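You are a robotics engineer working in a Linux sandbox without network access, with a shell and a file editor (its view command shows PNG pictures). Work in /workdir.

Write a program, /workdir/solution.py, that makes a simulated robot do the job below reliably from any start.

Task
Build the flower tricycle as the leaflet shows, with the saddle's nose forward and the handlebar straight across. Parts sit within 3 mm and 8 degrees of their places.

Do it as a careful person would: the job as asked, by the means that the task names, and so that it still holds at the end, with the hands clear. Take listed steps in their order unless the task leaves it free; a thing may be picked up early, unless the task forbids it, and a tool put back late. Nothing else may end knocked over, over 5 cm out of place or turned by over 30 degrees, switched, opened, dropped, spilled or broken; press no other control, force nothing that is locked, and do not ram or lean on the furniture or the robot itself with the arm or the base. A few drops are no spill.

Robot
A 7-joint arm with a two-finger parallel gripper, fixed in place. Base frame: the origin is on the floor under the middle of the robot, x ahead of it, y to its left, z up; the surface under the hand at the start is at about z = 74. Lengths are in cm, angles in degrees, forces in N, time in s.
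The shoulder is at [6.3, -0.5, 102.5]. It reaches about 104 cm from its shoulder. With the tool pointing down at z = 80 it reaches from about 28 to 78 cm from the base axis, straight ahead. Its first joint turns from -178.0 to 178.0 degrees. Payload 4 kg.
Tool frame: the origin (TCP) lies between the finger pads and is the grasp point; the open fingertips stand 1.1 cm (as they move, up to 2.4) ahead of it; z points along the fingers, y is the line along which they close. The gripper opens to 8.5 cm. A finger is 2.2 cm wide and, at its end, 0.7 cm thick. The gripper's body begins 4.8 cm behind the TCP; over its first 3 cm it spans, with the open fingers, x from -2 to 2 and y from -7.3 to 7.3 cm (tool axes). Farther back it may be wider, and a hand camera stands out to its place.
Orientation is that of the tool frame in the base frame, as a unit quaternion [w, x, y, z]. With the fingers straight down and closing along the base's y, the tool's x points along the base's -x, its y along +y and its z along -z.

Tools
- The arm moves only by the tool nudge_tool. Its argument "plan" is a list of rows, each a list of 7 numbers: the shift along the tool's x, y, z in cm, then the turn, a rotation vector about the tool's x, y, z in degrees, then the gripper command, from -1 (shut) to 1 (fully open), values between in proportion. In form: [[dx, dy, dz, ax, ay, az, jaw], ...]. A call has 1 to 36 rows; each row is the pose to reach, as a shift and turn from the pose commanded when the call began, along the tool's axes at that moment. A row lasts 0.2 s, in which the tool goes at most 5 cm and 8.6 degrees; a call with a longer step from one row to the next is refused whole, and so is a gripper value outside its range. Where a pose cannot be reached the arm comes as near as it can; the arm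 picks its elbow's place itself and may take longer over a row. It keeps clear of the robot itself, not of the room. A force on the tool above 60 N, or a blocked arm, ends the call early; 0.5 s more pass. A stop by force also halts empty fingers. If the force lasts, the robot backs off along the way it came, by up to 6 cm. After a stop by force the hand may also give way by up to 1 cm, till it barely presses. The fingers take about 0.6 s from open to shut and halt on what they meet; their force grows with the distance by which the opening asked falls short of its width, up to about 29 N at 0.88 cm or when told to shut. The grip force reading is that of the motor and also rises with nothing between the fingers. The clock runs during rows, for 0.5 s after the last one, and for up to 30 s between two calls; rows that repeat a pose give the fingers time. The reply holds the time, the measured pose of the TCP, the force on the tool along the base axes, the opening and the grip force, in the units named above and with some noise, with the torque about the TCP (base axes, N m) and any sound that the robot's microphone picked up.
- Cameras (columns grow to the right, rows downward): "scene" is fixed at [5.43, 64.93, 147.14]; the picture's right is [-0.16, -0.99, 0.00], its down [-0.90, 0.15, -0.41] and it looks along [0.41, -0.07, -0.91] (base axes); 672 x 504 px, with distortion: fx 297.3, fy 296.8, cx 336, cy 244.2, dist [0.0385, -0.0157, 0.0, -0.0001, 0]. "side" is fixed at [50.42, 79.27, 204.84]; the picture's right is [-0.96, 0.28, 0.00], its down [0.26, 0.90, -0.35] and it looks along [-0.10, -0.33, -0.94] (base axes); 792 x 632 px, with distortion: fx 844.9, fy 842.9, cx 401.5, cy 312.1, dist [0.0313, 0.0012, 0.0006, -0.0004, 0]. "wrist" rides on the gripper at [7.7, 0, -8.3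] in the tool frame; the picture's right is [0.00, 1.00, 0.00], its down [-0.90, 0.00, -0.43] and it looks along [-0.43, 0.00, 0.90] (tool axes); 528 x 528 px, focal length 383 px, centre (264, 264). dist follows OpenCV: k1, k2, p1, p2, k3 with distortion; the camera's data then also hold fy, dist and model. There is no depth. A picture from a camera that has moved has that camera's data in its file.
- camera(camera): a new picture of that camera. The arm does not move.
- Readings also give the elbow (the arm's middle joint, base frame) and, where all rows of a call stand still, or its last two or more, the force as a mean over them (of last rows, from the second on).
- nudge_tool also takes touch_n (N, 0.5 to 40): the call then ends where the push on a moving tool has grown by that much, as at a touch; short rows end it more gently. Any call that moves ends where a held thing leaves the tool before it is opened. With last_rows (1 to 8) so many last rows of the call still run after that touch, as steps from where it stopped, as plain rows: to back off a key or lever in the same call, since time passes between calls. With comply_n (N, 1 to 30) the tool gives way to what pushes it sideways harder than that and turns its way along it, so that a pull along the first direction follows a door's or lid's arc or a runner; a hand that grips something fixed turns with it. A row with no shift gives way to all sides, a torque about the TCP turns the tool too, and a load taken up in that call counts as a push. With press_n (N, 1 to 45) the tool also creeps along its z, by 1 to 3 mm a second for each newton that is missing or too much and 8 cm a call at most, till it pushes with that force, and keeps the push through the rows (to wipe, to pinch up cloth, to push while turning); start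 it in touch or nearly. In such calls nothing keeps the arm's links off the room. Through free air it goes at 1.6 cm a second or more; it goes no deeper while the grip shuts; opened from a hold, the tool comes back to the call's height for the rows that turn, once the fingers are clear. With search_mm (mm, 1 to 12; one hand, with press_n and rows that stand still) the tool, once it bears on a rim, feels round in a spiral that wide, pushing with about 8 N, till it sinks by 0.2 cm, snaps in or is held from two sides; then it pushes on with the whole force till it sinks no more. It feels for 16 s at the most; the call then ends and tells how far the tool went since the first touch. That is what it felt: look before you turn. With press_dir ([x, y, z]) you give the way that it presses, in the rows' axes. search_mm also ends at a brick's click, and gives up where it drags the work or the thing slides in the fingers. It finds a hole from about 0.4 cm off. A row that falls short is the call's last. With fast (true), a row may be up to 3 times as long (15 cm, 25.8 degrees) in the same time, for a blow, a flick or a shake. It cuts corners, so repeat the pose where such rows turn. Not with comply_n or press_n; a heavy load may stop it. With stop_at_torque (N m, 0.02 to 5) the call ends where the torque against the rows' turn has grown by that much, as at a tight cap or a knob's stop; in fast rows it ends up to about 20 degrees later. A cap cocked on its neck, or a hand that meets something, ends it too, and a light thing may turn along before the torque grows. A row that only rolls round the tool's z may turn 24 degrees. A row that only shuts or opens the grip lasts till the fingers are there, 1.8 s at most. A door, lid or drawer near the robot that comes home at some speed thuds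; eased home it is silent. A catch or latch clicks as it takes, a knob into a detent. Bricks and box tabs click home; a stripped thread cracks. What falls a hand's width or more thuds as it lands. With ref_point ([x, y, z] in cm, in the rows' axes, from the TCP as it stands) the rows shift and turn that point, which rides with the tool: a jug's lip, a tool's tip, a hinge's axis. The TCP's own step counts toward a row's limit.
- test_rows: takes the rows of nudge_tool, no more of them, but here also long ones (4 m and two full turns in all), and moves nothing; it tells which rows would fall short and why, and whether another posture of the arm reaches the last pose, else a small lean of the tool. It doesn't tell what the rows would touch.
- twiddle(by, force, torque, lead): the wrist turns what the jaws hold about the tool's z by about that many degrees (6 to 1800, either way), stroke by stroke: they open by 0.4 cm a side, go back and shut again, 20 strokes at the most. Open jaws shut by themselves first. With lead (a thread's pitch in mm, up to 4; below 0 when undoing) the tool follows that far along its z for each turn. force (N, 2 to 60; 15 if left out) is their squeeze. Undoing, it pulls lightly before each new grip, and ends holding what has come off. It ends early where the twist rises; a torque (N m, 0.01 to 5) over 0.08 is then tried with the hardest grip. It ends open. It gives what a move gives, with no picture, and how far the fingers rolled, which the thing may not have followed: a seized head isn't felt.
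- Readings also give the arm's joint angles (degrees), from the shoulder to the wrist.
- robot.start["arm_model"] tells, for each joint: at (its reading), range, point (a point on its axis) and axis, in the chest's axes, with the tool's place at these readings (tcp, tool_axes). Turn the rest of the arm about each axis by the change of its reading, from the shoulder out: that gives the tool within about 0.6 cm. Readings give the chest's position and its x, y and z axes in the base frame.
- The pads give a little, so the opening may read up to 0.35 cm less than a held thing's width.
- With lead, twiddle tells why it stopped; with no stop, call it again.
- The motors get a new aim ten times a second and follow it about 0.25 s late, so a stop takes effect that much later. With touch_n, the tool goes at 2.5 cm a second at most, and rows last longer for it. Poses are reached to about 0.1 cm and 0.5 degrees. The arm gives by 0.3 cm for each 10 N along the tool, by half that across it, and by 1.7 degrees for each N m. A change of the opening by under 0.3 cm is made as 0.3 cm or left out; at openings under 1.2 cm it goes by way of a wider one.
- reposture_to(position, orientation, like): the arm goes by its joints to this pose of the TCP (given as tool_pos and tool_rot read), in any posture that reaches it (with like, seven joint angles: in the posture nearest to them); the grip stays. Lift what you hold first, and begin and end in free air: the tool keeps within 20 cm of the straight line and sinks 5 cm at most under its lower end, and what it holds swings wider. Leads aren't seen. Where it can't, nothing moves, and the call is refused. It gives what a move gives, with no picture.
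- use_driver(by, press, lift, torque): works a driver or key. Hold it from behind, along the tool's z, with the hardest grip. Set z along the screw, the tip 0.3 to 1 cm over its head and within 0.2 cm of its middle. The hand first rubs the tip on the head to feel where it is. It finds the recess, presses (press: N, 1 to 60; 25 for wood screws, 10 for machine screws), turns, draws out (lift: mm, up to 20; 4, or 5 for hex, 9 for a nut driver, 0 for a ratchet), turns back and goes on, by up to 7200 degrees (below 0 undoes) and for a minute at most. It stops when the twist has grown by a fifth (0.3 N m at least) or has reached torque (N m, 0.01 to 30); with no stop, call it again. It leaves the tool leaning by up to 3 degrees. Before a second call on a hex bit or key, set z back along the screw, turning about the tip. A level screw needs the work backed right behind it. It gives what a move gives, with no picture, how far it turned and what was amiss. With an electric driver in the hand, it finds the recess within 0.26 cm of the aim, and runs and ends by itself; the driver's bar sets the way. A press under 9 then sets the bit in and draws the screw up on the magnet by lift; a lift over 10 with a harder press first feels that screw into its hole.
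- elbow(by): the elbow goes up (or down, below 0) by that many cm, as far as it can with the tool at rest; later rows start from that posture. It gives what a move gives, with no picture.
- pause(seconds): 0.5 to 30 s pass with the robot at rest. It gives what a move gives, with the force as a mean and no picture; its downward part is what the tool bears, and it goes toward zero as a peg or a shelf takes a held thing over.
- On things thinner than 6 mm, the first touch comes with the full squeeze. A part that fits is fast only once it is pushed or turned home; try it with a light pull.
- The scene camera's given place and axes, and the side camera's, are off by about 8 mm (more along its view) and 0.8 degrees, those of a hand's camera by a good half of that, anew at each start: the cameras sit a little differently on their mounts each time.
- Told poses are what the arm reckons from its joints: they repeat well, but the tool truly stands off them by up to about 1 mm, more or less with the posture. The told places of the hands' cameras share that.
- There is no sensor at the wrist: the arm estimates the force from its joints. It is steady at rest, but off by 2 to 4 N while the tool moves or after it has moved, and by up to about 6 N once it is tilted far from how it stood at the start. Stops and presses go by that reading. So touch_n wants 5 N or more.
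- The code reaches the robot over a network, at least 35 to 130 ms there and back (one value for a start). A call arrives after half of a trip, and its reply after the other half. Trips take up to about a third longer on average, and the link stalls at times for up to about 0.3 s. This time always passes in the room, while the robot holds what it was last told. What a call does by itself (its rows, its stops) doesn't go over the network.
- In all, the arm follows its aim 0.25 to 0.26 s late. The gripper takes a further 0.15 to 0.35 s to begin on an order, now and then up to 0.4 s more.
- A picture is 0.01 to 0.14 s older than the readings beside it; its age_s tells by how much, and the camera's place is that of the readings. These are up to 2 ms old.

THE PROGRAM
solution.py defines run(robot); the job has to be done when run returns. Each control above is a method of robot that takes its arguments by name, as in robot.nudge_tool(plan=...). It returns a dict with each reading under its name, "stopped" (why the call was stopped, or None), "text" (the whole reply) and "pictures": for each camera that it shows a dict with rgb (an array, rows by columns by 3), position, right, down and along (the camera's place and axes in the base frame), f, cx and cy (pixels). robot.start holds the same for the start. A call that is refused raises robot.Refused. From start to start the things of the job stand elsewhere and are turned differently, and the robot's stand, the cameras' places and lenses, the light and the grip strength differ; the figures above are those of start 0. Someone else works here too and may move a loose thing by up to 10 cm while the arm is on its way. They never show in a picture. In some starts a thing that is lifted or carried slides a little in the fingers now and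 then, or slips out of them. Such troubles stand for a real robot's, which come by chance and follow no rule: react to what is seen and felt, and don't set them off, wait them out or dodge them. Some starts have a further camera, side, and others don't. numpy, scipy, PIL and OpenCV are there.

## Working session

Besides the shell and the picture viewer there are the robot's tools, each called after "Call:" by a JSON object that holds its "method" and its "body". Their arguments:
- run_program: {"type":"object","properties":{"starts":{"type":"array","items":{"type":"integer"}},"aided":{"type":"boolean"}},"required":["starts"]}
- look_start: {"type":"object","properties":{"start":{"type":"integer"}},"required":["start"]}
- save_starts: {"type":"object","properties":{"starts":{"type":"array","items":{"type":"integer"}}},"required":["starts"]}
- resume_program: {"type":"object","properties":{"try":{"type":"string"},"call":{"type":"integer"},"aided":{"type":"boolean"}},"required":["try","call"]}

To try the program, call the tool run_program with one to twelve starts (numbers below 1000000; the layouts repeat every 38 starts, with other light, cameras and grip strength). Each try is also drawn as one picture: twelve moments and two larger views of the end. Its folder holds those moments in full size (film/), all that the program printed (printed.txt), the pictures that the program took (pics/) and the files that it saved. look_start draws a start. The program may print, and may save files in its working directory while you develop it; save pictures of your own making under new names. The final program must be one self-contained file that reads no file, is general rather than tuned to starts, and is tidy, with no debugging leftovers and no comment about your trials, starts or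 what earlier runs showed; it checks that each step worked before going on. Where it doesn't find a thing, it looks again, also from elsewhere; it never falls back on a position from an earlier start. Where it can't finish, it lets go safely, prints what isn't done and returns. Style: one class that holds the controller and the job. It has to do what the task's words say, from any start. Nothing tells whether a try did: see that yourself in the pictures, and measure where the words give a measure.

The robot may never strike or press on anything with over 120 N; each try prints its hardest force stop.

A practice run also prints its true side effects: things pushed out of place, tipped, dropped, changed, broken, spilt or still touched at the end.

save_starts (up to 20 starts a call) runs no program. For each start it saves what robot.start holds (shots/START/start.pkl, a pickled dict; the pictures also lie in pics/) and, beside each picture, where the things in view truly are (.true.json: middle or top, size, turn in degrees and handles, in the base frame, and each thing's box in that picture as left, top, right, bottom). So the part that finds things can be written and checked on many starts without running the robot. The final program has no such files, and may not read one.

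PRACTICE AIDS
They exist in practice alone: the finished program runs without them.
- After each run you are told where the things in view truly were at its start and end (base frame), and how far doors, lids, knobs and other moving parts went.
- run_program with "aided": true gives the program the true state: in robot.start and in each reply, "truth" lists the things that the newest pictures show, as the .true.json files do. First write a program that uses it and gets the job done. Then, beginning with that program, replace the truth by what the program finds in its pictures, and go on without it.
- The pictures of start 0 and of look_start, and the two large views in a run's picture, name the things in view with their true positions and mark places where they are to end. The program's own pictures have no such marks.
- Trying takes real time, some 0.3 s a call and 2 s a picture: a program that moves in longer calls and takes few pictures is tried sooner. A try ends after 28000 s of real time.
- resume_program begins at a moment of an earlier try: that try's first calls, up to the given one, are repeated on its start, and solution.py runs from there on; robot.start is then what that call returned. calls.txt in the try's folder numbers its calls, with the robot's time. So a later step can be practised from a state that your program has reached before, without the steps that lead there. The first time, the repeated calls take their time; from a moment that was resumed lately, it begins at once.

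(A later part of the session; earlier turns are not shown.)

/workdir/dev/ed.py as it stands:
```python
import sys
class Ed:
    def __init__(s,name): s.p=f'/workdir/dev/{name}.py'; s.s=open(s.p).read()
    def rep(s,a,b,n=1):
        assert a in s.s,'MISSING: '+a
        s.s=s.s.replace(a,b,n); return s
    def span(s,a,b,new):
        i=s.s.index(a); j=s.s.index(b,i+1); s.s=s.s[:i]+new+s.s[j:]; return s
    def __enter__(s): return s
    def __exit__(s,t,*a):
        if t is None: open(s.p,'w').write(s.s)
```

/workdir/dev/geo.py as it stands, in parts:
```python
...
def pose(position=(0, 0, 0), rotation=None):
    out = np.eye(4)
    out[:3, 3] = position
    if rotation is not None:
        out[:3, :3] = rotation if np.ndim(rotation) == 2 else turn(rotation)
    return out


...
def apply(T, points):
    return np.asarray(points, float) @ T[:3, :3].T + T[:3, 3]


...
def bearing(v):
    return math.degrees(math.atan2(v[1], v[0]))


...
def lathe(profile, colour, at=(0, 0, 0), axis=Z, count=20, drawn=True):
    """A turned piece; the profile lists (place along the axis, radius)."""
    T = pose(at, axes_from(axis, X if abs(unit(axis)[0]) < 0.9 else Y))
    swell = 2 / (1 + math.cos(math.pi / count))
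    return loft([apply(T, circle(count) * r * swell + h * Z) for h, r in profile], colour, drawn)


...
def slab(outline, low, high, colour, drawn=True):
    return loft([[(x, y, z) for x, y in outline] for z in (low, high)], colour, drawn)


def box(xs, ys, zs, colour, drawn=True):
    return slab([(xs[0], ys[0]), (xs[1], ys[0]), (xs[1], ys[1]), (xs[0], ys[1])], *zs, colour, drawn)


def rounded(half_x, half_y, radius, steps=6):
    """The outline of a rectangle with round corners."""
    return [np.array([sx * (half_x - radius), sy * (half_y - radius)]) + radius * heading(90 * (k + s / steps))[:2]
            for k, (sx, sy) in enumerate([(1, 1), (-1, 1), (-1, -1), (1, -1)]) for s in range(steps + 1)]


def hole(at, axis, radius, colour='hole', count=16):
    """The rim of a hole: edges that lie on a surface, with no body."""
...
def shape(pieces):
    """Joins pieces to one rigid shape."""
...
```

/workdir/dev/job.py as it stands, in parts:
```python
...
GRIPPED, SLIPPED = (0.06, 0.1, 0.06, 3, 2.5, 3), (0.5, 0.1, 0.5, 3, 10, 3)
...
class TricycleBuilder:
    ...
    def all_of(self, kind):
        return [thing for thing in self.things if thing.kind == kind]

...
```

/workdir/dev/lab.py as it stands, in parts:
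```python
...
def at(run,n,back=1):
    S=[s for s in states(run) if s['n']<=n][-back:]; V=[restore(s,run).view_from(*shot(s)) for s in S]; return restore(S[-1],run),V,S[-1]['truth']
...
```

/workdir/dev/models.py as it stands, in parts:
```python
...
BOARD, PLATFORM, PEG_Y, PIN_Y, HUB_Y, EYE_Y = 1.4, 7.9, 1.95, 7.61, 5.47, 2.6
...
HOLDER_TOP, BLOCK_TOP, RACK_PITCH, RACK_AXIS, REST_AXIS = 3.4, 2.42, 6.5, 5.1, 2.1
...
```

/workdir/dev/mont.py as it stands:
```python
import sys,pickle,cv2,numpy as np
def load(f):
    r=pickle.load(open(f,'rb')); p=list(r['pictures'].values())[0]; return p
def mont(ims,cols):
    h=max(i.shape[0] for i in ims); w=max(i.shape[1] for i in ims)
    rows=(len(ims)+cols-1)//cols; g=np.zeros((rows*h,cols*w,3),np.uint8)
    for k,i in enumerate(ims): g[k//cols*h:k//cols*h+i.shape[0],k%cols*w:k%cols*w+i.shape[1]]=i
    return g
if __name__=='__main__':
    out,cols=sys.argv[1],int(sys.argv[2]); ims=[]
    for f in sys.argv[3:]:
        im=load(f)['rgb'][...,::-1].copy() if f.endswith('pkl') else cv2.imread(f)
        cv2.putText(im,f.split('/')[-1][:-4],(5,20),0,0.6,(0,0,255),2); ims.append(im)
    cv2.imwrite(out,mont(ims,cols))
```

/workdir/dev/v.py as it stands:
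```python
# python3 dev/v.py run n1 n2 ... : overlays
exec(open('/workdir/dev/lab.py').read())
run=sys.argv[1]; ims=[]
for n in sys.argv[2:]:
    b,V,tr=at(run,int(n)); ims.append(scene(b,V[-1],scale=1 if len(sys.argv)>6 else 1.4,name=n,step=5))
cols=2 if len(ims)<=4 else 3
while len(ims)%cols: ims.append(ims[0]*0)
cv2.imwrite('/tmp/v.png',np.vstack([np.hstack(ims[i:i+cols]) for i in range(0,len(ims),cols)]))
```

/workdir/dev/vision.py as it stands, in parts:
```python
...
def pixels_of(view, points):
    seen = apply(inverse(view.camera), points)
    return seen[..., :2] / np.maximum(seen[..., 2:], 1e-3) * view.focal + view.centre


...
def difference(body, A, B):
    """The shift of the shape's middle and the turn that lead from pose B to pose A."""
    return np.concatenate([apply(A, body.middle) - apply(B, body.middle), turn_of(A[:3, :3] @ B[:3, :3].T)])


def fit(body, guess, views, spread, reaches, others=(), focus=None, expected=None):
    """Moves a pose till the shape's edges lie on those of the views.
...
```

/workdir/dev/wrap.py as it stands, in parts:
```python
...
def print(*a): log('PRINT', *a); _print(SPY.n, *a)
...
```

```bash
cd /workdir; dev/L 013_start18 204 227; dev/L 013_start18 349 379 | grep -v nud; echo; dev/L 013_start11 29 44 | grep -v nud;  dev/L 013_start11 188 265 | grep -vE "nud [0-9]+ \["
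```

```text
204 rep 0 [48.94,14.83,102.14] F[1.3,0.1,-0.5] w 1.4 29.6 [19 21 1 85 -1 74 16]
205 locate frame 1 moved [0.03,0.02,-0.0,-0.5,-0.31,-0.06] err [-0.01,0.05,0.03] tilt 0/0
205 grip wheel [0.13,-0.02,-0.68,0.17,-3.87,0.98] err [0.0,0.03,0.13] tilt 91/90
206 nud 7 [48.61,14.68,91.44] F[2.0,-0.1,0.3] w 1.4 29.6 
207 locate frame 2 moved [-0.01,0.0,0.01,0.09,0.03,0.07] err [-0.01,0.05,0.03] tilt 0/0
207 grip wheel [0.01,-0.0,0.01,0.01,0.02,0.01] err [0.01,0.01,0.15] tilt 90/91
208 nud 4 [48.61,14.72,86.41] F[1.4,-2.2,-2.5] w 1.4 29.7 
209 locate frame 3 moved [0.02,-0.01,-0.0,0.04,0.02,0.0] err [0.0,0.04,0.03] tilt 0/0
209 grip wheel [0.03,0.01,-0.01,-0.02,0.08,-0.2] err [0.05,0.07,0.15] tilt 90/91
210 nud 2 [48.62,14.72,86.43] F[1.4,-2.2,-2.5] w 1.4 29.6 
211 nud 12 {'touch_n': 8} [48.72,14.74,85.76] F[1.5,-1.7,0.0] w 1.4 28.5 stopped in row 4: TOUCH
212 nud 3 {'press_n': 8, 'search_mm': 3, 'press_dir': [-0.1, -0.0, 1.0]} [48.55,14.75,85.69] F[5.7,-2.6,9.6] w 1.4 28.9 the tool went since the first touch: [-0.17, 0.05, -0.05]
213 nud 2 [48.32,14.64,85.93] F[4.8,-2.4,-1.5] w 1.4 29.1 
213 PRINT front wheel: the wheel did not go in
213 PLAN front wheel to front wheel cost 4.2 w 1.46 4 4 cpu 0
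214 nud 5 [48.26,14.65,101.37] F[1.3,0.5,-2.1] w 1.4 29.6 
215 rep 0 [48.56,14.69,101.38] F[1.7,0.7,-0.2] w 1.4 29.0 [17 18 -2 90 0 67 17]
216 locate frame 1 moved [-0.12,0.09,-0.01,-0.04,-0.16,0.29] err [-0.02,0.03,0.03] tilt 0/0
216 grip wheel [-0.34,-0.01,1.89,0.11,-10.42,-0.41] err [-0.05,0.01,0.02] tilt 90/91
216 PRINT front wheel: the frame or the grip is not as planned for
216 PLAN front wheel to front wheel cost 0.1 w 1.46 14 -1 cpu 0
217 nud 1 [48.57,14.66,103.27] F[1.9,0.8,-1.5] w 1.4 29.3 
218 rep 0 [49.05,15.22,103.33] F[1.4,-1.6,0.4] w 1.4 28.7 [19 22 -2 82 1 77 15]
219 locate frame 1 moved [0.0,-0.02,-0.0,-0.01,0.08,0.1] err [-0.01,0.01,0.03] tilt 0/0
219 grip wheel [0.0,-0.01,-0.0,0.15,0.03,0.08] err [0.0,0.07,0.04] tilt 90/91
220 nud 6 [49.0,15.21,93.31] F[1.7,0.0,-2.2] w 1.4 28.6 
221 locate frame 2 moved [0.01,-0.01,0.01,0.03,0.0,0.04] err [-0.0,0.0,0.04] tilt 0/0
221 grip wheel [-0.01,0.01,0.0,-1.04,-0.04,1.1] err [-0.03,0.07,0.05] tilt 89/91
222 nud 4 [49.07,15.15,88.34] F[1.4,0.5,-0.4] w 1.4 28.1 
223 locate frame 3 moved [0.01,-0.0,0.01,0.1,0.01,0.02] err [0.01,-0.0,0.04] tilt 0/0
223 grip wheel [-0.02,0.0,0.0,-0.09,-0.06,-0.05] err [-0.03,0.05,0.09] tilt 90/90
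224 nud 2 [49.08,15.16,88.35] F[1.3,0.5,-0.4] w 1.4 28.8 
225 nud 12 {'touch_n': 8} [49.15,15.1,85.71] F[1.2,0.1,4.1] w 1.4 29.1 
226 nud 3 [49.15,15.1,85.72] F[2.4,0.4,-1.1] w 2.38 0.1 
227 nud 6 [49.19,15.15,90.46] F[2.2,-0.4,-2.1] w 2.38 0.1 
349 rep 0 [41.76,-27.21,95.49] F[1.8,-0.5,0.1] w 4.43 0.2 [-36 24 2 94 -1 62 -27]
351 locate saddle 1 moved [0.05,0.08,-0.0,0.02,-0.05,0.1] err [-0.01,0.11,0.02] tilt 0/0
353 locate saddle 2 moved [-0.02,-0.25,0.07,-9.34,-0.09,-0.64] err [-0.03,-0.14,0.09] tilt 9/0
353 PRINT saddle: the saddle lies otherwise than planned for
353 PLAN saddle to saddle cost 3.5 w 3.05 4 -9 cpu 4
355 rep 0 [42.2,-26.95,95.55] F[2.0,-1.0,-0.9] w 4.18 0.0 [-34 25 1 92 3 65 -32]
357 locate saddle 1 moved [0.03,-0.05,-0.01,-0.08,-0.13,-0.23] err [-0.01,-0.18,0.08] tilt 9/0
359 locate saddle 2 moved [-0.05,0.04,0.01,0.06,0.07,0.5] err [-0.05,-0.15,0.09] tilt 9/0
365 rep 0 [39.25,8.43,99.63] F[1.3,1.0,-0.6] w 3.13 33.0 [ 16 14 -1 101 3 73 17]
366 locate frame 1 moved [0.05,0.1,0.0,0.29,0.03,-0.02] err [0.04,0.05,0.03] tilt 0/0
366 grip saddle [-0.05,0.09,-0.04,-0.14,-5.3,3.2] err [0.12,0.08,0.08] tilt 5/8
368 locate frame 2 moved [-0.02,-0.01,-0.0,-0.02,0.05,-0.01] err [0.02,0.04,0.03] tilt 0/0
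368 grip saddle [0.03,-0.02,-0.01,0.95,-1.43,1.15] err [0.09,0.02,0.16] tilt 2/3
368 PRINT saddle: the frame or the grip is not as planned for
368 PLAN saddle to saddle cost 0.0 w 3.05 8 -2 cpu 0
370 rep 0 [39.13,8.22,99.52] F[1.5,0.9,-1.6] w 3.13 32.7 [ 13 9 -2 107 2 66 24]
371 locate frame 1 moved [0.01,-0.01,-0.0,0.04,-0.04,0.05] err [0.03,0.03,0.03] tilt 0/0
371 grip saddle [-0.0,-0.01,0.01,-0.45,0.25,0.18] err [0.12,0.08,0.06] tilt 0/2
373 locate frame 2 moved [-0.02,0.02,-0.0,-0.07,0.03,0.04] err [0.01,0.05,0.03] tilt 0/0
373 grip saddle [-0.04,0.05,-0.01,1.19,1.67,0.68] err [0.03,0.13,0.14] tilt 2/2
375 locate frame 3 moved [0.0,-0.01,0.0,0.05,0.13,-0.03] err [0.01,0.04,0.03] tilt 0/0
375 grip saddle [0.02,-0.0,-0.01,-0.28,-1.31,0.8] err [0.11,0.05,0.13] tilt 1/3

30 rep 0 [53.18,11.42,102.41] F[-2.8,0.1,-0.4] w 1.39 28.0 [ 14 25 1 78 0 77 -96]
31 locate frame 1 moved [0.03,-0.1,-0.0,-0.01,-0.08,0.09] err [0.04,-0.13,-0.0] tilt 0/0
31 grip wheel [0.22,0.04,1.57,-0.47,-9.52,-0.1] err [0.08,-0.05,-0.03] tilt 90/90
31 PRINT left rear wheel: the frame or the grip is not as planned for
31 PLAN left rear wheel to left rear wheel cost 0.2 w 1.46 10 -5 cpu 0
33 rep 0 [53.21,10.96,104.01] F[-1.3,-0.4,-0.7] w 1.39 28.2 [ 10 24 0 77 -6 78 -91]
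34 locate frame 1 moved [-0.01,0.02,0.0,-0.01,-0.02,-0.02] err [0.02,-0.11,-0.0] tilt 0/0
34 grip wheel [0.0,0.0,-0.0,-0.06,0.05,-0.05] err [0.06,-0.04,0.0] tilt 90/90
36 locate frame 2 moved [-0.0,0.0,-0.0,-0.08,0.08,0.05] err [0.02,-0.1,-0.0] tilt 0/0
36 grip wheel [0.16,-0.02,0.29,0.1,12.25,0.36] err [0.0,0.02,-0.08] tilt 90/90
36 PRINT left rear wheel: the frame or the grip is not as planned for
36 PLAN left rear wheel to left rear wheel cost 0.2 w 1.46 -3 -3 cpu 0
38 rep 0 [53.12,11.45,104.35] F[0.6,-0.7,-1.5] w 1.33 24.4 [ 13 24 2 76 -4 79 -93]
39 locate frame 1 moved [0.01,0.0,0.0,0.06,-0.05,-0.04] err [0.03,-0.1,-0.0] tilt 0/0
39 grip wheel [-0.0,-0.0,0.0,0.02,0.01,0.16] err [0.05,-0.0,-0.12] tilt 90/90
41 locate frame 2 moved [-0.01,0.01,0.0,-0.02,0.14,0.08] err [0.02,-0.09,-0.0] tilt 0/0
41 grip wheel [0.0,0.0,-0.01,-0.02,0.15,-0.04] err [0.06,-0.01,-0.06] tilt 90/90
43 locate frame 3 moved [-0.01,-0.0,-0.0,-0.0,-0.09,0.02] err [0.02,-0.1,-0.0] tilt 0/0
43 grip wheel [0.0,0.0,-0.01,-0.03,0.18,-0.0] err [0.05,0.05,-0.03] tilt 90/90
188 locate axle 2 moved [0.02,0.04,-0.01,0.04,-0.07,-0.14] err [0.15,0.05,-0.01] tilt 90/90
189 nud 12 {'touch_n': 9} [29.1,-21.86,78.19] F[-0.5,-0.8,-0.1] w 3.09 0.1 
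194 rep 0 [31.07,-9.42,99.88] F[-1.3,-0.8,-1.7] w 1.97 29.5 [-43 -2 1 121 -22 65 59]
195 locate frame 1 moved [0.02,0.03,0.01,-0.11,0.05,0.02] err [-0.02,-0.02,0.01] tilt 0/0
195 grip axle [-0.08,-0.09,0.79,0.17,-9.99,-1.43] err [0.1,0.08,-0.12] tilt 94/95
195 PRINT front axle: the frame or the grip is not as planned for
195 PLAN front axle to front axle cost 1.4 w 1.99 10 31 cpu 0
196 rep 0 [30.84,-10.09,99.93] F[0.3,1.9,-1.3] w 1.97 29.8 [-54 8 1 118 -29 76 69]
197 locate frame 1 moved [-0.03,-0.04,0.0,0.01,0.07,0.02] err [-0.05,-0.06,0.01] tilt 0/0
197 grip axle [-0.0,0.0,0.0,0.0,0.17,0.12] err [0.11,0.11,-0.16] tilt 95/96
199 locate frame 2 moved [-0.01,0.01,0.0,-0.04,-0.02,-0.0] err [-0.06,-0.05,0.01] tilt 0/0
199 grip axle [-0.0,0.0,0.0,-0.05,-0.29,0.02] err [0.02,0.1,-0.1] tilt 89/90
201 locate frame 3 moved [0.01,0.01,-0.01,0.02,-0.05,0.03] err [-0.04,-0.04,-0.0] tilt 0/0
201 grip axle [0.0,-0.0,0.0,-0.05,-0.06,-0.04] err [0.02,0.09,-0.18] tilt 90/91
203 nud 21 {'touch_n': 8} [38.32,-9.18,81.97] F[-2.3,0.2,-1.2] w 1.97 28.4 
206 locate axle 1 moved [-0.08,-0.09,-0.02,0.06,-0.47,-0.31] err [0.11,-0.08,0.07] tilt 90/90
206 PLAN flower holder to table cost 7.3 w 7.7 -15 -15 cpu 4
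208 rep 0 [31.98,-35.24,95.62] F[-0.2,-1.0,-0.7] w 2.92 0.0 [-46 23 0 96 12 63 77]
210 locate holder 1 moved [0.01,0.11,-0.01,0.05,0.0,-0.64] err [0.16,0.05,0.0] tilt 0/0
212 locate holder 2 moved [0.0,-0.02,-0.03,-0.11,0.36,0.17] err [0.16,0.02,-0.03] tilt 0/0
213 nud 12 {'touch_n': 9} [33.49,-38.95,75.99] F[-0.8,-0.4,-0.1] w 8.53 0.1 
218 rep 0 [60.83,0.17,97.59] F[-2.8,-2.1,-1.3] w 7.45 19.3 [ 5 38 0 66 8 79 35]
219 rep 0 [41.19,49.11,99.45] F[-0.9,-0.4,-0.7] w 7.45 19.4 [53 47 -2 44 2 92 -5]
220 grip holder [-0.01,-0.0,-0.01,1.7,-0.33,1.86] err [0.04,0.05,0.01] tilt 11/12
222 nud 5 {'touch_n': 7} [41.25,49.16,76.08] F[-0.3,-1.5,2.1] w 7.45 19.6 
224 PLAN flower holder to flower holder cost 0.6 w 3.86 0 0 cpu 0
226 rep 0 [38.58,46.0,95.42] F[-1.0,0.0,-1.2] w 8.53 0.1 [54 39 -2 68 1 74 85]
227 locate holder 1 moved [-0.11,0.21,0.0,0.03,0.09,2.25] err [-0.07,0.28,0.01] tilt 0/0
229 PRINT flower holder: the holder is not where it was
232 rep 0 [35.09,42.16,107.65] F[-1.1,0.9,-1.6] w 8.53 0.1 [58 9 1 97 4 46 -9]
233 PLAN flower holder to flower holder cost 0.6 w 3.86 0 0 cpu 0
234 rep 0 [34.59,53.4,95.4] F[-0.2,-1.8,-0.7] w 8.53 0.1 [61 45 -2 55 2 80 76]
235 locate holder 1 moved [-0.11,0.0,0.0,0.11,-0.06,-0.65] err [-0.14,-0.1,0.0] tilt 0/0
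237 locate holder 2 moved [0.01,0.04,-0.0,-0.19,0.2,0.63] err [-0.13,-0.06,0.0] tilt 0/0
238 nud 12 {'touch_n': 9} [37.08,56.5,77.5] F[-0.7,-0.5,0.1] w 5.03 0.1 
243 rep 0 [40.79,9.97,99.41] F[-0.1,-2.4,0.1] w 3.84 29.1 [ 18 11 2 104 0 65 -8]
244 locate frame 1 moved [0.31,-0.02,0.01,0.23,-0.15,0.97] err [0.07,-0.06,0.0] tilt 0/0
244 grip holder [0.21,0.05,0.02,0.68,1.28,-0.44] err [0.2,-0.08,0.33] tilt 1/0
246 locate frame 2 moved [0.01,0.02,-0.0,0.03,-0.11,0.04] err [0.08,-0.04,0.0] tilt 0/0
246 grip holder [-0.0,0.01,-0.0,-0.08,-0.02,-0.02] err [0.29,-0.03,0.3] tilt 0/2
248 locate frame 3 moved [0.0,0.01,-0.01,0.04,-0.13,-0.03] err [0.08,-0.03,-0.01] tilt 0/0
248 grip holder [0.0,0.01,0.0,-0.06,0.03,-0.2] err [0.28,-0.03,0.32] tilt 0/1
250 nud 8 {'touch_n': 8} [40.91,9.95,85.8] F[2.0,-0.8,0.1] w 3.81 28.6 stopped in row 6: TOUCH
251 nud 7 {'touch_n': 8} [40.88,9.94,85.81] F[0.9,-0.8,1.6] w 3.81 28.5 stopped in row 4: TOUCH
252 nud 7 {'touch_n': 8} [40.85,9.94,85.79] F[2.7,0.0,0.5] w 3.81 28.5 stopped in row 4: TOUCH
253 PRINT flower holder: the holder did not go in
253 PLAN flower holder to flower holder cost 0.1 w 3.86 -1 -1 cpu 0
255 rep 0 [40.75,9.96,99.46] F[0.5,-0.9,-1.5] w 3.81 28.1 [ 16 12 0 103 0 66 -9]
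256 locate frame 1 moved [-0.01,-0.0,-0.02,0.0,0.11,0.05] err [0.13,-0.03,0.0] tilt 0/0
256 grip holder [0.0,-0.02,0.0,0.57,0.3,-0.08] err [0.25,0.03,0.35] tilt 1/1
258 locate frame 2 moved [-0.0,-0.0,0.0,0.06,-0.11,0.03] err [0.13,-0.03,0.01] tilt 0/0
258 grip holder [0.0,-0.0,-0.0,-0.07,0.01,0.09] err [0.29,-0.03,0.35] tilt 0/2
260 locate frame 3 moved [-0.01,0.0,0.0,-0.0,-0.03,-0.05] err [0.12,-0.03,0.01] tilt 0/0
260 grip holder [0.0,0.01,-0.0,-0.05,0.14,-0.23] err [0.23,0.05,0.39] tilt 1/2
262 nud 8 {'touch_n': 8} [40.48,10.06,85.82] F[2.5,-0.6,0.4] w 3.88 31.0 stopped in row 6: TOUCH
263 nud 7 {'touch_n': 8} [40.41,10.08,85.78] F[2.4,0.1,0.3] w 3.88 31.1 stopped in row 4: TOUCH
264 nud 7 {'touch_n': 8} [40.35,10.06,85.79] F[2.3,0.6,0.6] w 3.88 31.4 stopped in row 4: TOUCH
265 PRINT flower holder: the holder did not go in
265 PLAN flower holder to flower holder cost 0.1 w 3.86 -2 -2 cpu 0
```

```bash
cd /workdir; rm -f /tmp/v.png; export OMP_NUM_THREADS=1 OPENBLAS_NUM_THREADS=1; python3 dev/v.py 013_start11 227 229 237 239 246 248
```

```text
(no output)
```

View /tmp/v.png

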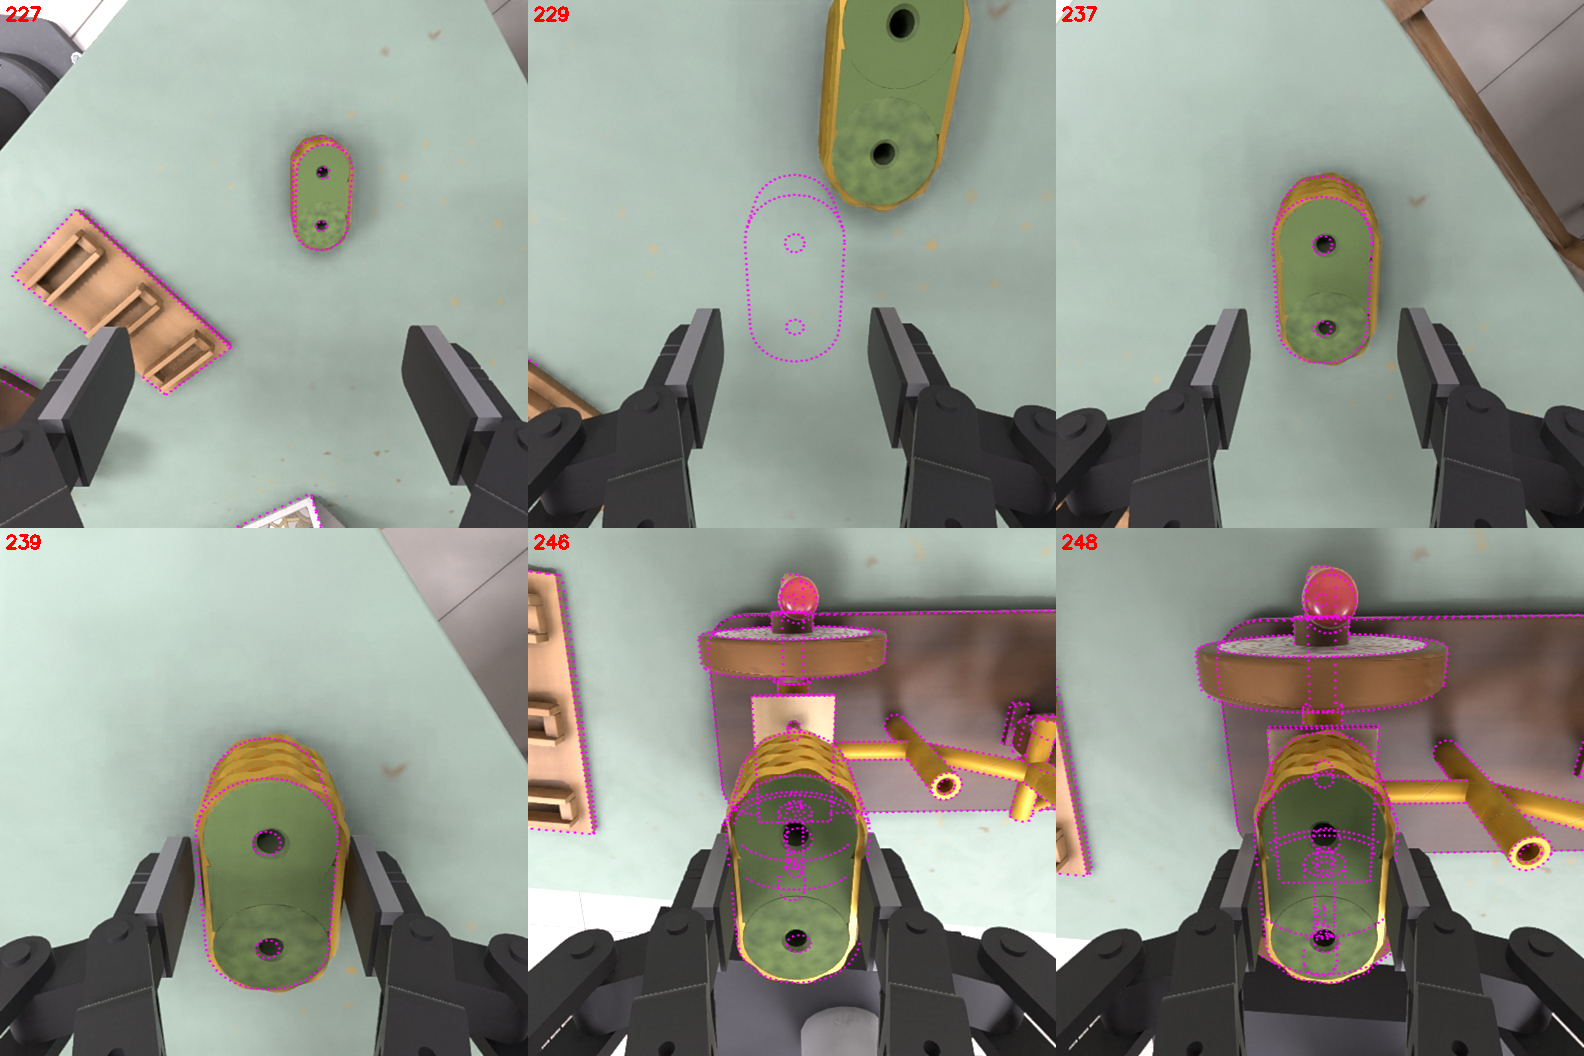

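```bash
cd /workdir; rm -f /tmp/v.png; export OMP_NUM_THREADS=1 OPENBLAS_NUM_THREADS=1; grep -E "holder|PICT" runs/013_start18/log.txt | awk '$1>=250 && $1<=290' | cut -c1-110 | grep -v PICT; python3 - <<'E'
exec(open('/workdir/dev/lab.py').read())
ims=[]
for run,n in [('013_start11',214),('013_start11',239),('013_start11',246),('013_start18',258)]:
    b,V,tr=at(run,n); v=V[-1]; h=b.all_of('holder')[0]
    T=v.tool@h.grip if h is b.held else h.pose
    c=pixels_of(v,apply(T,h.body.middle)).astype(int); x0,y0=np.clip(c-140,0,248)
    ims.append(cv2.resize(np.ascontiguousarray(v.rgb[y0:y0+280,x0:x0+280,::-1]),None,fx=2.2,fy=2.2,interpolation=cv2.INTER_CUBIC))
cv2.imwrite('/tmp/v.png',mont(ims,2))
E
```

```text
250 522 PLAN flower holder to flower holder cost 1.0 w 3.86 -8 -8 cpu 0
254 530 locate holder 1 moved [0.1,-0.31,-0.0,-0.04,0.04,-0.73] err [0.13,-0.13,0.03] tilt 0/0
256 532 locate holder 2 moved [-0.11,-0.05,0.02,0.11,-0.37,0.82] err [0.02,-0.18,0.05] tilt 0/0
263 544 grip holder [-0.0,0.01,-0.01,0.54,-0.31,0.5] err [0.06,-0.12,0.08] tilt 1/0
265 546 grip holder [0.01,0.01,-0.01,-0.41,0.16,0.16] err [0.06,-0.2,0.13] tilt 0/1
267 548 grip holder [0.01,0.0,-0.01,-0.0,0.07,-0.07] err [0.03,-0.13,0.12] tilt 0/0
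272 555 locate holder 1 moved [0.04,0.0,0.07,-0.98,-0.44,-0.43] err [0.09,-0.14,0.2] tilt 1/0
285 584 locate holder 1 moved [-0.16,0.11,-0.01,-1.42,0.16,2.46] err [-0.07,-0.03,0.19] tilt 3/0
287 586 locate holder 2 moved [-0.07,0.11,0.01,0.15,0.85,-1.95] err [-0.13,0.08,0.19] tilt 2/0
289 587 locate holder 3 moved [-0.01,0.09,0.01,3.87,1.63,-2.56] err [-0.15,0.17,0.2] tilt 2/0
```

View /tmp/v.png

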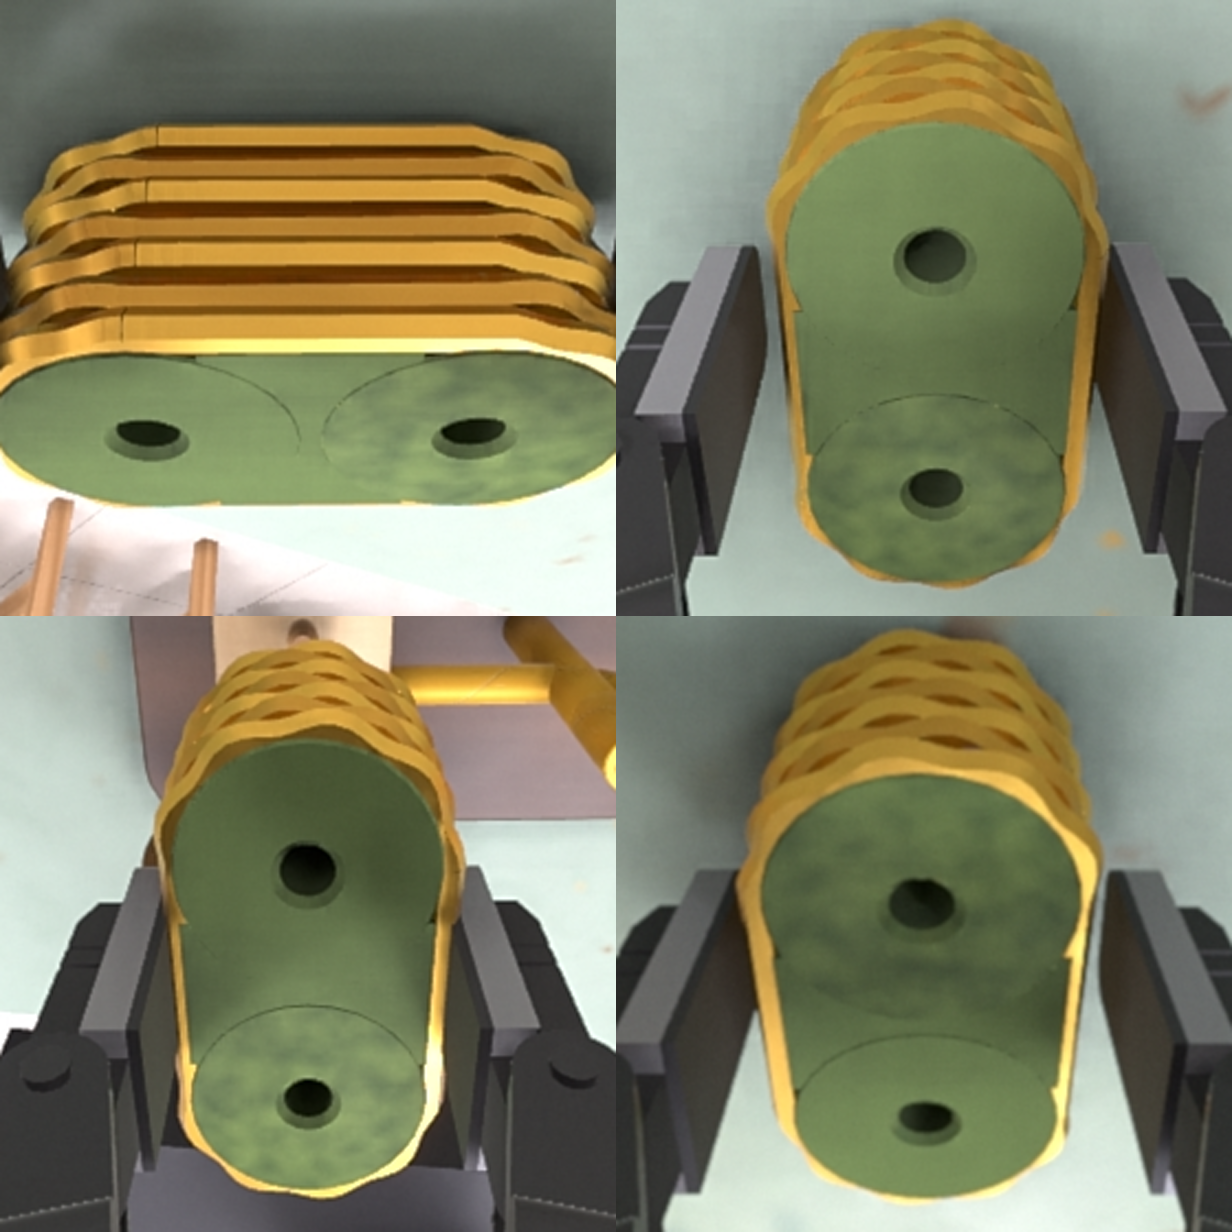

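```bash
cd /workdir; export OMP_NUM_THREADS=1 OPENBLAS_NUM_THREADS=1; cat > dev/cal_holder.py <<'E'
exec(open('/workdir/dev/lab.py').read())
def mk(R,Yc,top,hw,hr,hd):
    P=[slab(rounded(1.93,3.85,1.88),0,top-0.25,'gold',False)]
    P+=[lathe([(top-0.25,R),(top,R)],'moss',(0,s*Yc,0),count=28) for s in(-1,1)]+[box((-hw,hw),(-Yc,Yc),(top-0.25,top+0.04),'moss')]
    P+=[hole((0,s*Yc,top-hd),Z,hr) for s in (-1,1)]
    return P
def body(p):
    R,Yc,top,hw,hr,hd=p
    disc=[(R*math.cos(a)*1.003,Yc+R*math.sin(a)*1.003) for a in np.radians(np.linspace(-20,200,19))]
    E=[]
    for s in(1,-1):
        pts=[np.array([s*x,s*y,top]) for x,y in disc]; E+=list(zip(pts,pts[1:])); E.append((np.array([s*hw,-1,top]),np.array([s*hw,1,top])))
    rim=SimpleNamespace(edges=np.array([[a,b,Z,Z] for a,b in E]),planes=np.zeros((0,4)),quads=np.zeros((0,5,3)),colour='moss',crease=np.ones(len(E),bool))
    return shape([slab(rounded(1.93,3.85,1.88),0,top-0.3,'gold',False),rim]+[hole((0,s*Yc,top-hd),Z,hr) for s in (-1,1)])
G=[]
for run,n in [('013_start11',214),('013_start11',239),('013_start18',258)]:
    b,V,tr=at(run,n,3); h=b.all_of('holder')[0]; T=pose([*h.pose[:2,3],b.table],Z*bearing(h.pose[:3,0])); G.append([V,T,[t for t in tr if 'holder' in t['name']][0]])
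p=np.array([1.8,1.95,3.4,1.7,0.36,0.12]); sp=(1,1,1e-3,1e-3,1e-3,10)
def score(p,upd=False):
    B=body(p); s=0
    for g in G:
        f=fit(B,g[1],g[0],sp,(8,5,3,2,2) if upd else (2,2)); s+=f.agreement
        if upd: g[1]=f.pose
    return s/len(G)
for st in (0.08,0.05,0.03,0.02,0.01):
    best=score(p,True)
    for k in list(range(6))*2:
        for d in(st,-st):
            q=p.copy(); q[k]+=d; s=score(q)
            if s>best: best,p=s,q
    print(p,best)
for g in G: print(g[1][:3,3],bearing(g[1][:3,0]),g[2]['centre'],g[2]['yaw'],g[2]['size'] if 'size' in g[2] else '')
E
python3 dev/cal_holder.py
```

```text
[1.88 1.95 3.4  1.78 0.36 0.12] 0.7248458587459387
[1.83 1.95 3.4  1.83 0.36 0.07] 0.7874802384291484
[1.86 1.95 3.4  1.8  0.39 0.1 ] 0.840952384812183
[1.86 1.95 3.4  1.8  0.39 0.1 ] 0.8420089381975172
[1.85 1.96 3.4  1.81 0.38 0.08] 0.8594952684828665
[ 33.41  -39.013  74.002] 36.28923976982141 [33.3, -39.0, 75.7] 36.0 [4.1, 7.6, 3.4]
[37.166 56.542 74.002] 49.68877885110757 [37.2, 56.5, 75.7] 49.0 [4.1, 7.6, 3.4]
[ 32.976 -29.836  74.026] 18.803483361233514 [33.0, -29.8, 75.7] 19.0 [4.1, 7.6, 3.4]
```

```bash
cd /workdir/dev; export OMP_NUM_THREADS=1 OPENBLAS_NUM_THREADS=1; python3 - <<'E'
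from ed import Ed
with Ed('models') as e:
    e.rep("def rack_pieces():",'''def holder_pieces(a=2.0, b=3.98, top=3.3):
    weave = slab(rounded(a, b, a - 0.05), 0, top, 'gold')
    weave.crease[:] = False
    return [weave, slab(rounded(1.83, 3.8, 1.82), top - 0.1, HOLDER_TOP, 'moss'),
            *[hole((0, side * PEG_Y, HOLDER_TOP), Z, 0.37) for side in (-1, 1)]]


def rack_pieces():''')
    e.span("        'holder': [slab(rounded(1.93","        'handlebar': [peg","        'holder': holder_pieces(),\n")
E
cat >> cal_holder.py <<'E'
E
python3 - <<'E'
exec(open('/workdir/dev/lab.py').read())
G=[]
for run,n,T in [('013_start11',214,(33.41,-39.013,36.29)),('013_start11',239,(37.166,56.542,49.69)),('013_start18',258,(32.976,-29.836,18.8))]:
    b,V,tr=at(run,n,3); G.append((V,pose([*T[:2],b.table],Z*T[2])))
p=np.array([2.0,3.98,3.3])
def score(p):
    B=shape(holder_pieces(*p)); return np.mean([fit(B,T,V,(1e-3,)*6,(3,)).agreement for V,T in G])
best=score(p)
for st in (0.08,0.04,0.02):
    for k in list(range(3))*2:
        for d in(st,-st):
            q=p.copy(); q[k]+=d; s=score(q)
            if s>best and q[2]<3.37: best,p=s,q
print(p,best)
B=shape(holder_pieces(*p))
for V,T in G:
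    for v in V:
        f=fit(B,T,[v],SLIPPED[:1]*3+(5,5,5),(8,5,3,2,2)); print(difference(B,f.pose,T).round(2),round(f.agreement,2))
E
```

```text
[2.1  4.   3.14] 0.6512150454336275
[-0.03 -0.08 -0.15 -0.54 -0.37  0.32] 0.79
[-0.02 -0.03 -0.04 -0.84 -0.03  1.23] 0.62
[-0.02  0.    0.01 -0.15  0.35 -0.15] 0.57
[-0.01  0.01 -0.05  0.15  0.38 -0.32] 0.83
[ 0.    0.03  0.03  0.21  0.03 -0.  ] 0.72
[ 0.07 -0.02 -0.1   0.18 -1.54 -0.25] 0.63
[-0.02 -0.02  0.17  0.24 -0.01 -0.31] 0.78
[-0.    0.01 -0.03  0.67 -0.04  0.04] 0.74
[ 0.04  0.02  0.    0.75 -0.61  0.1 ] 0.6
```

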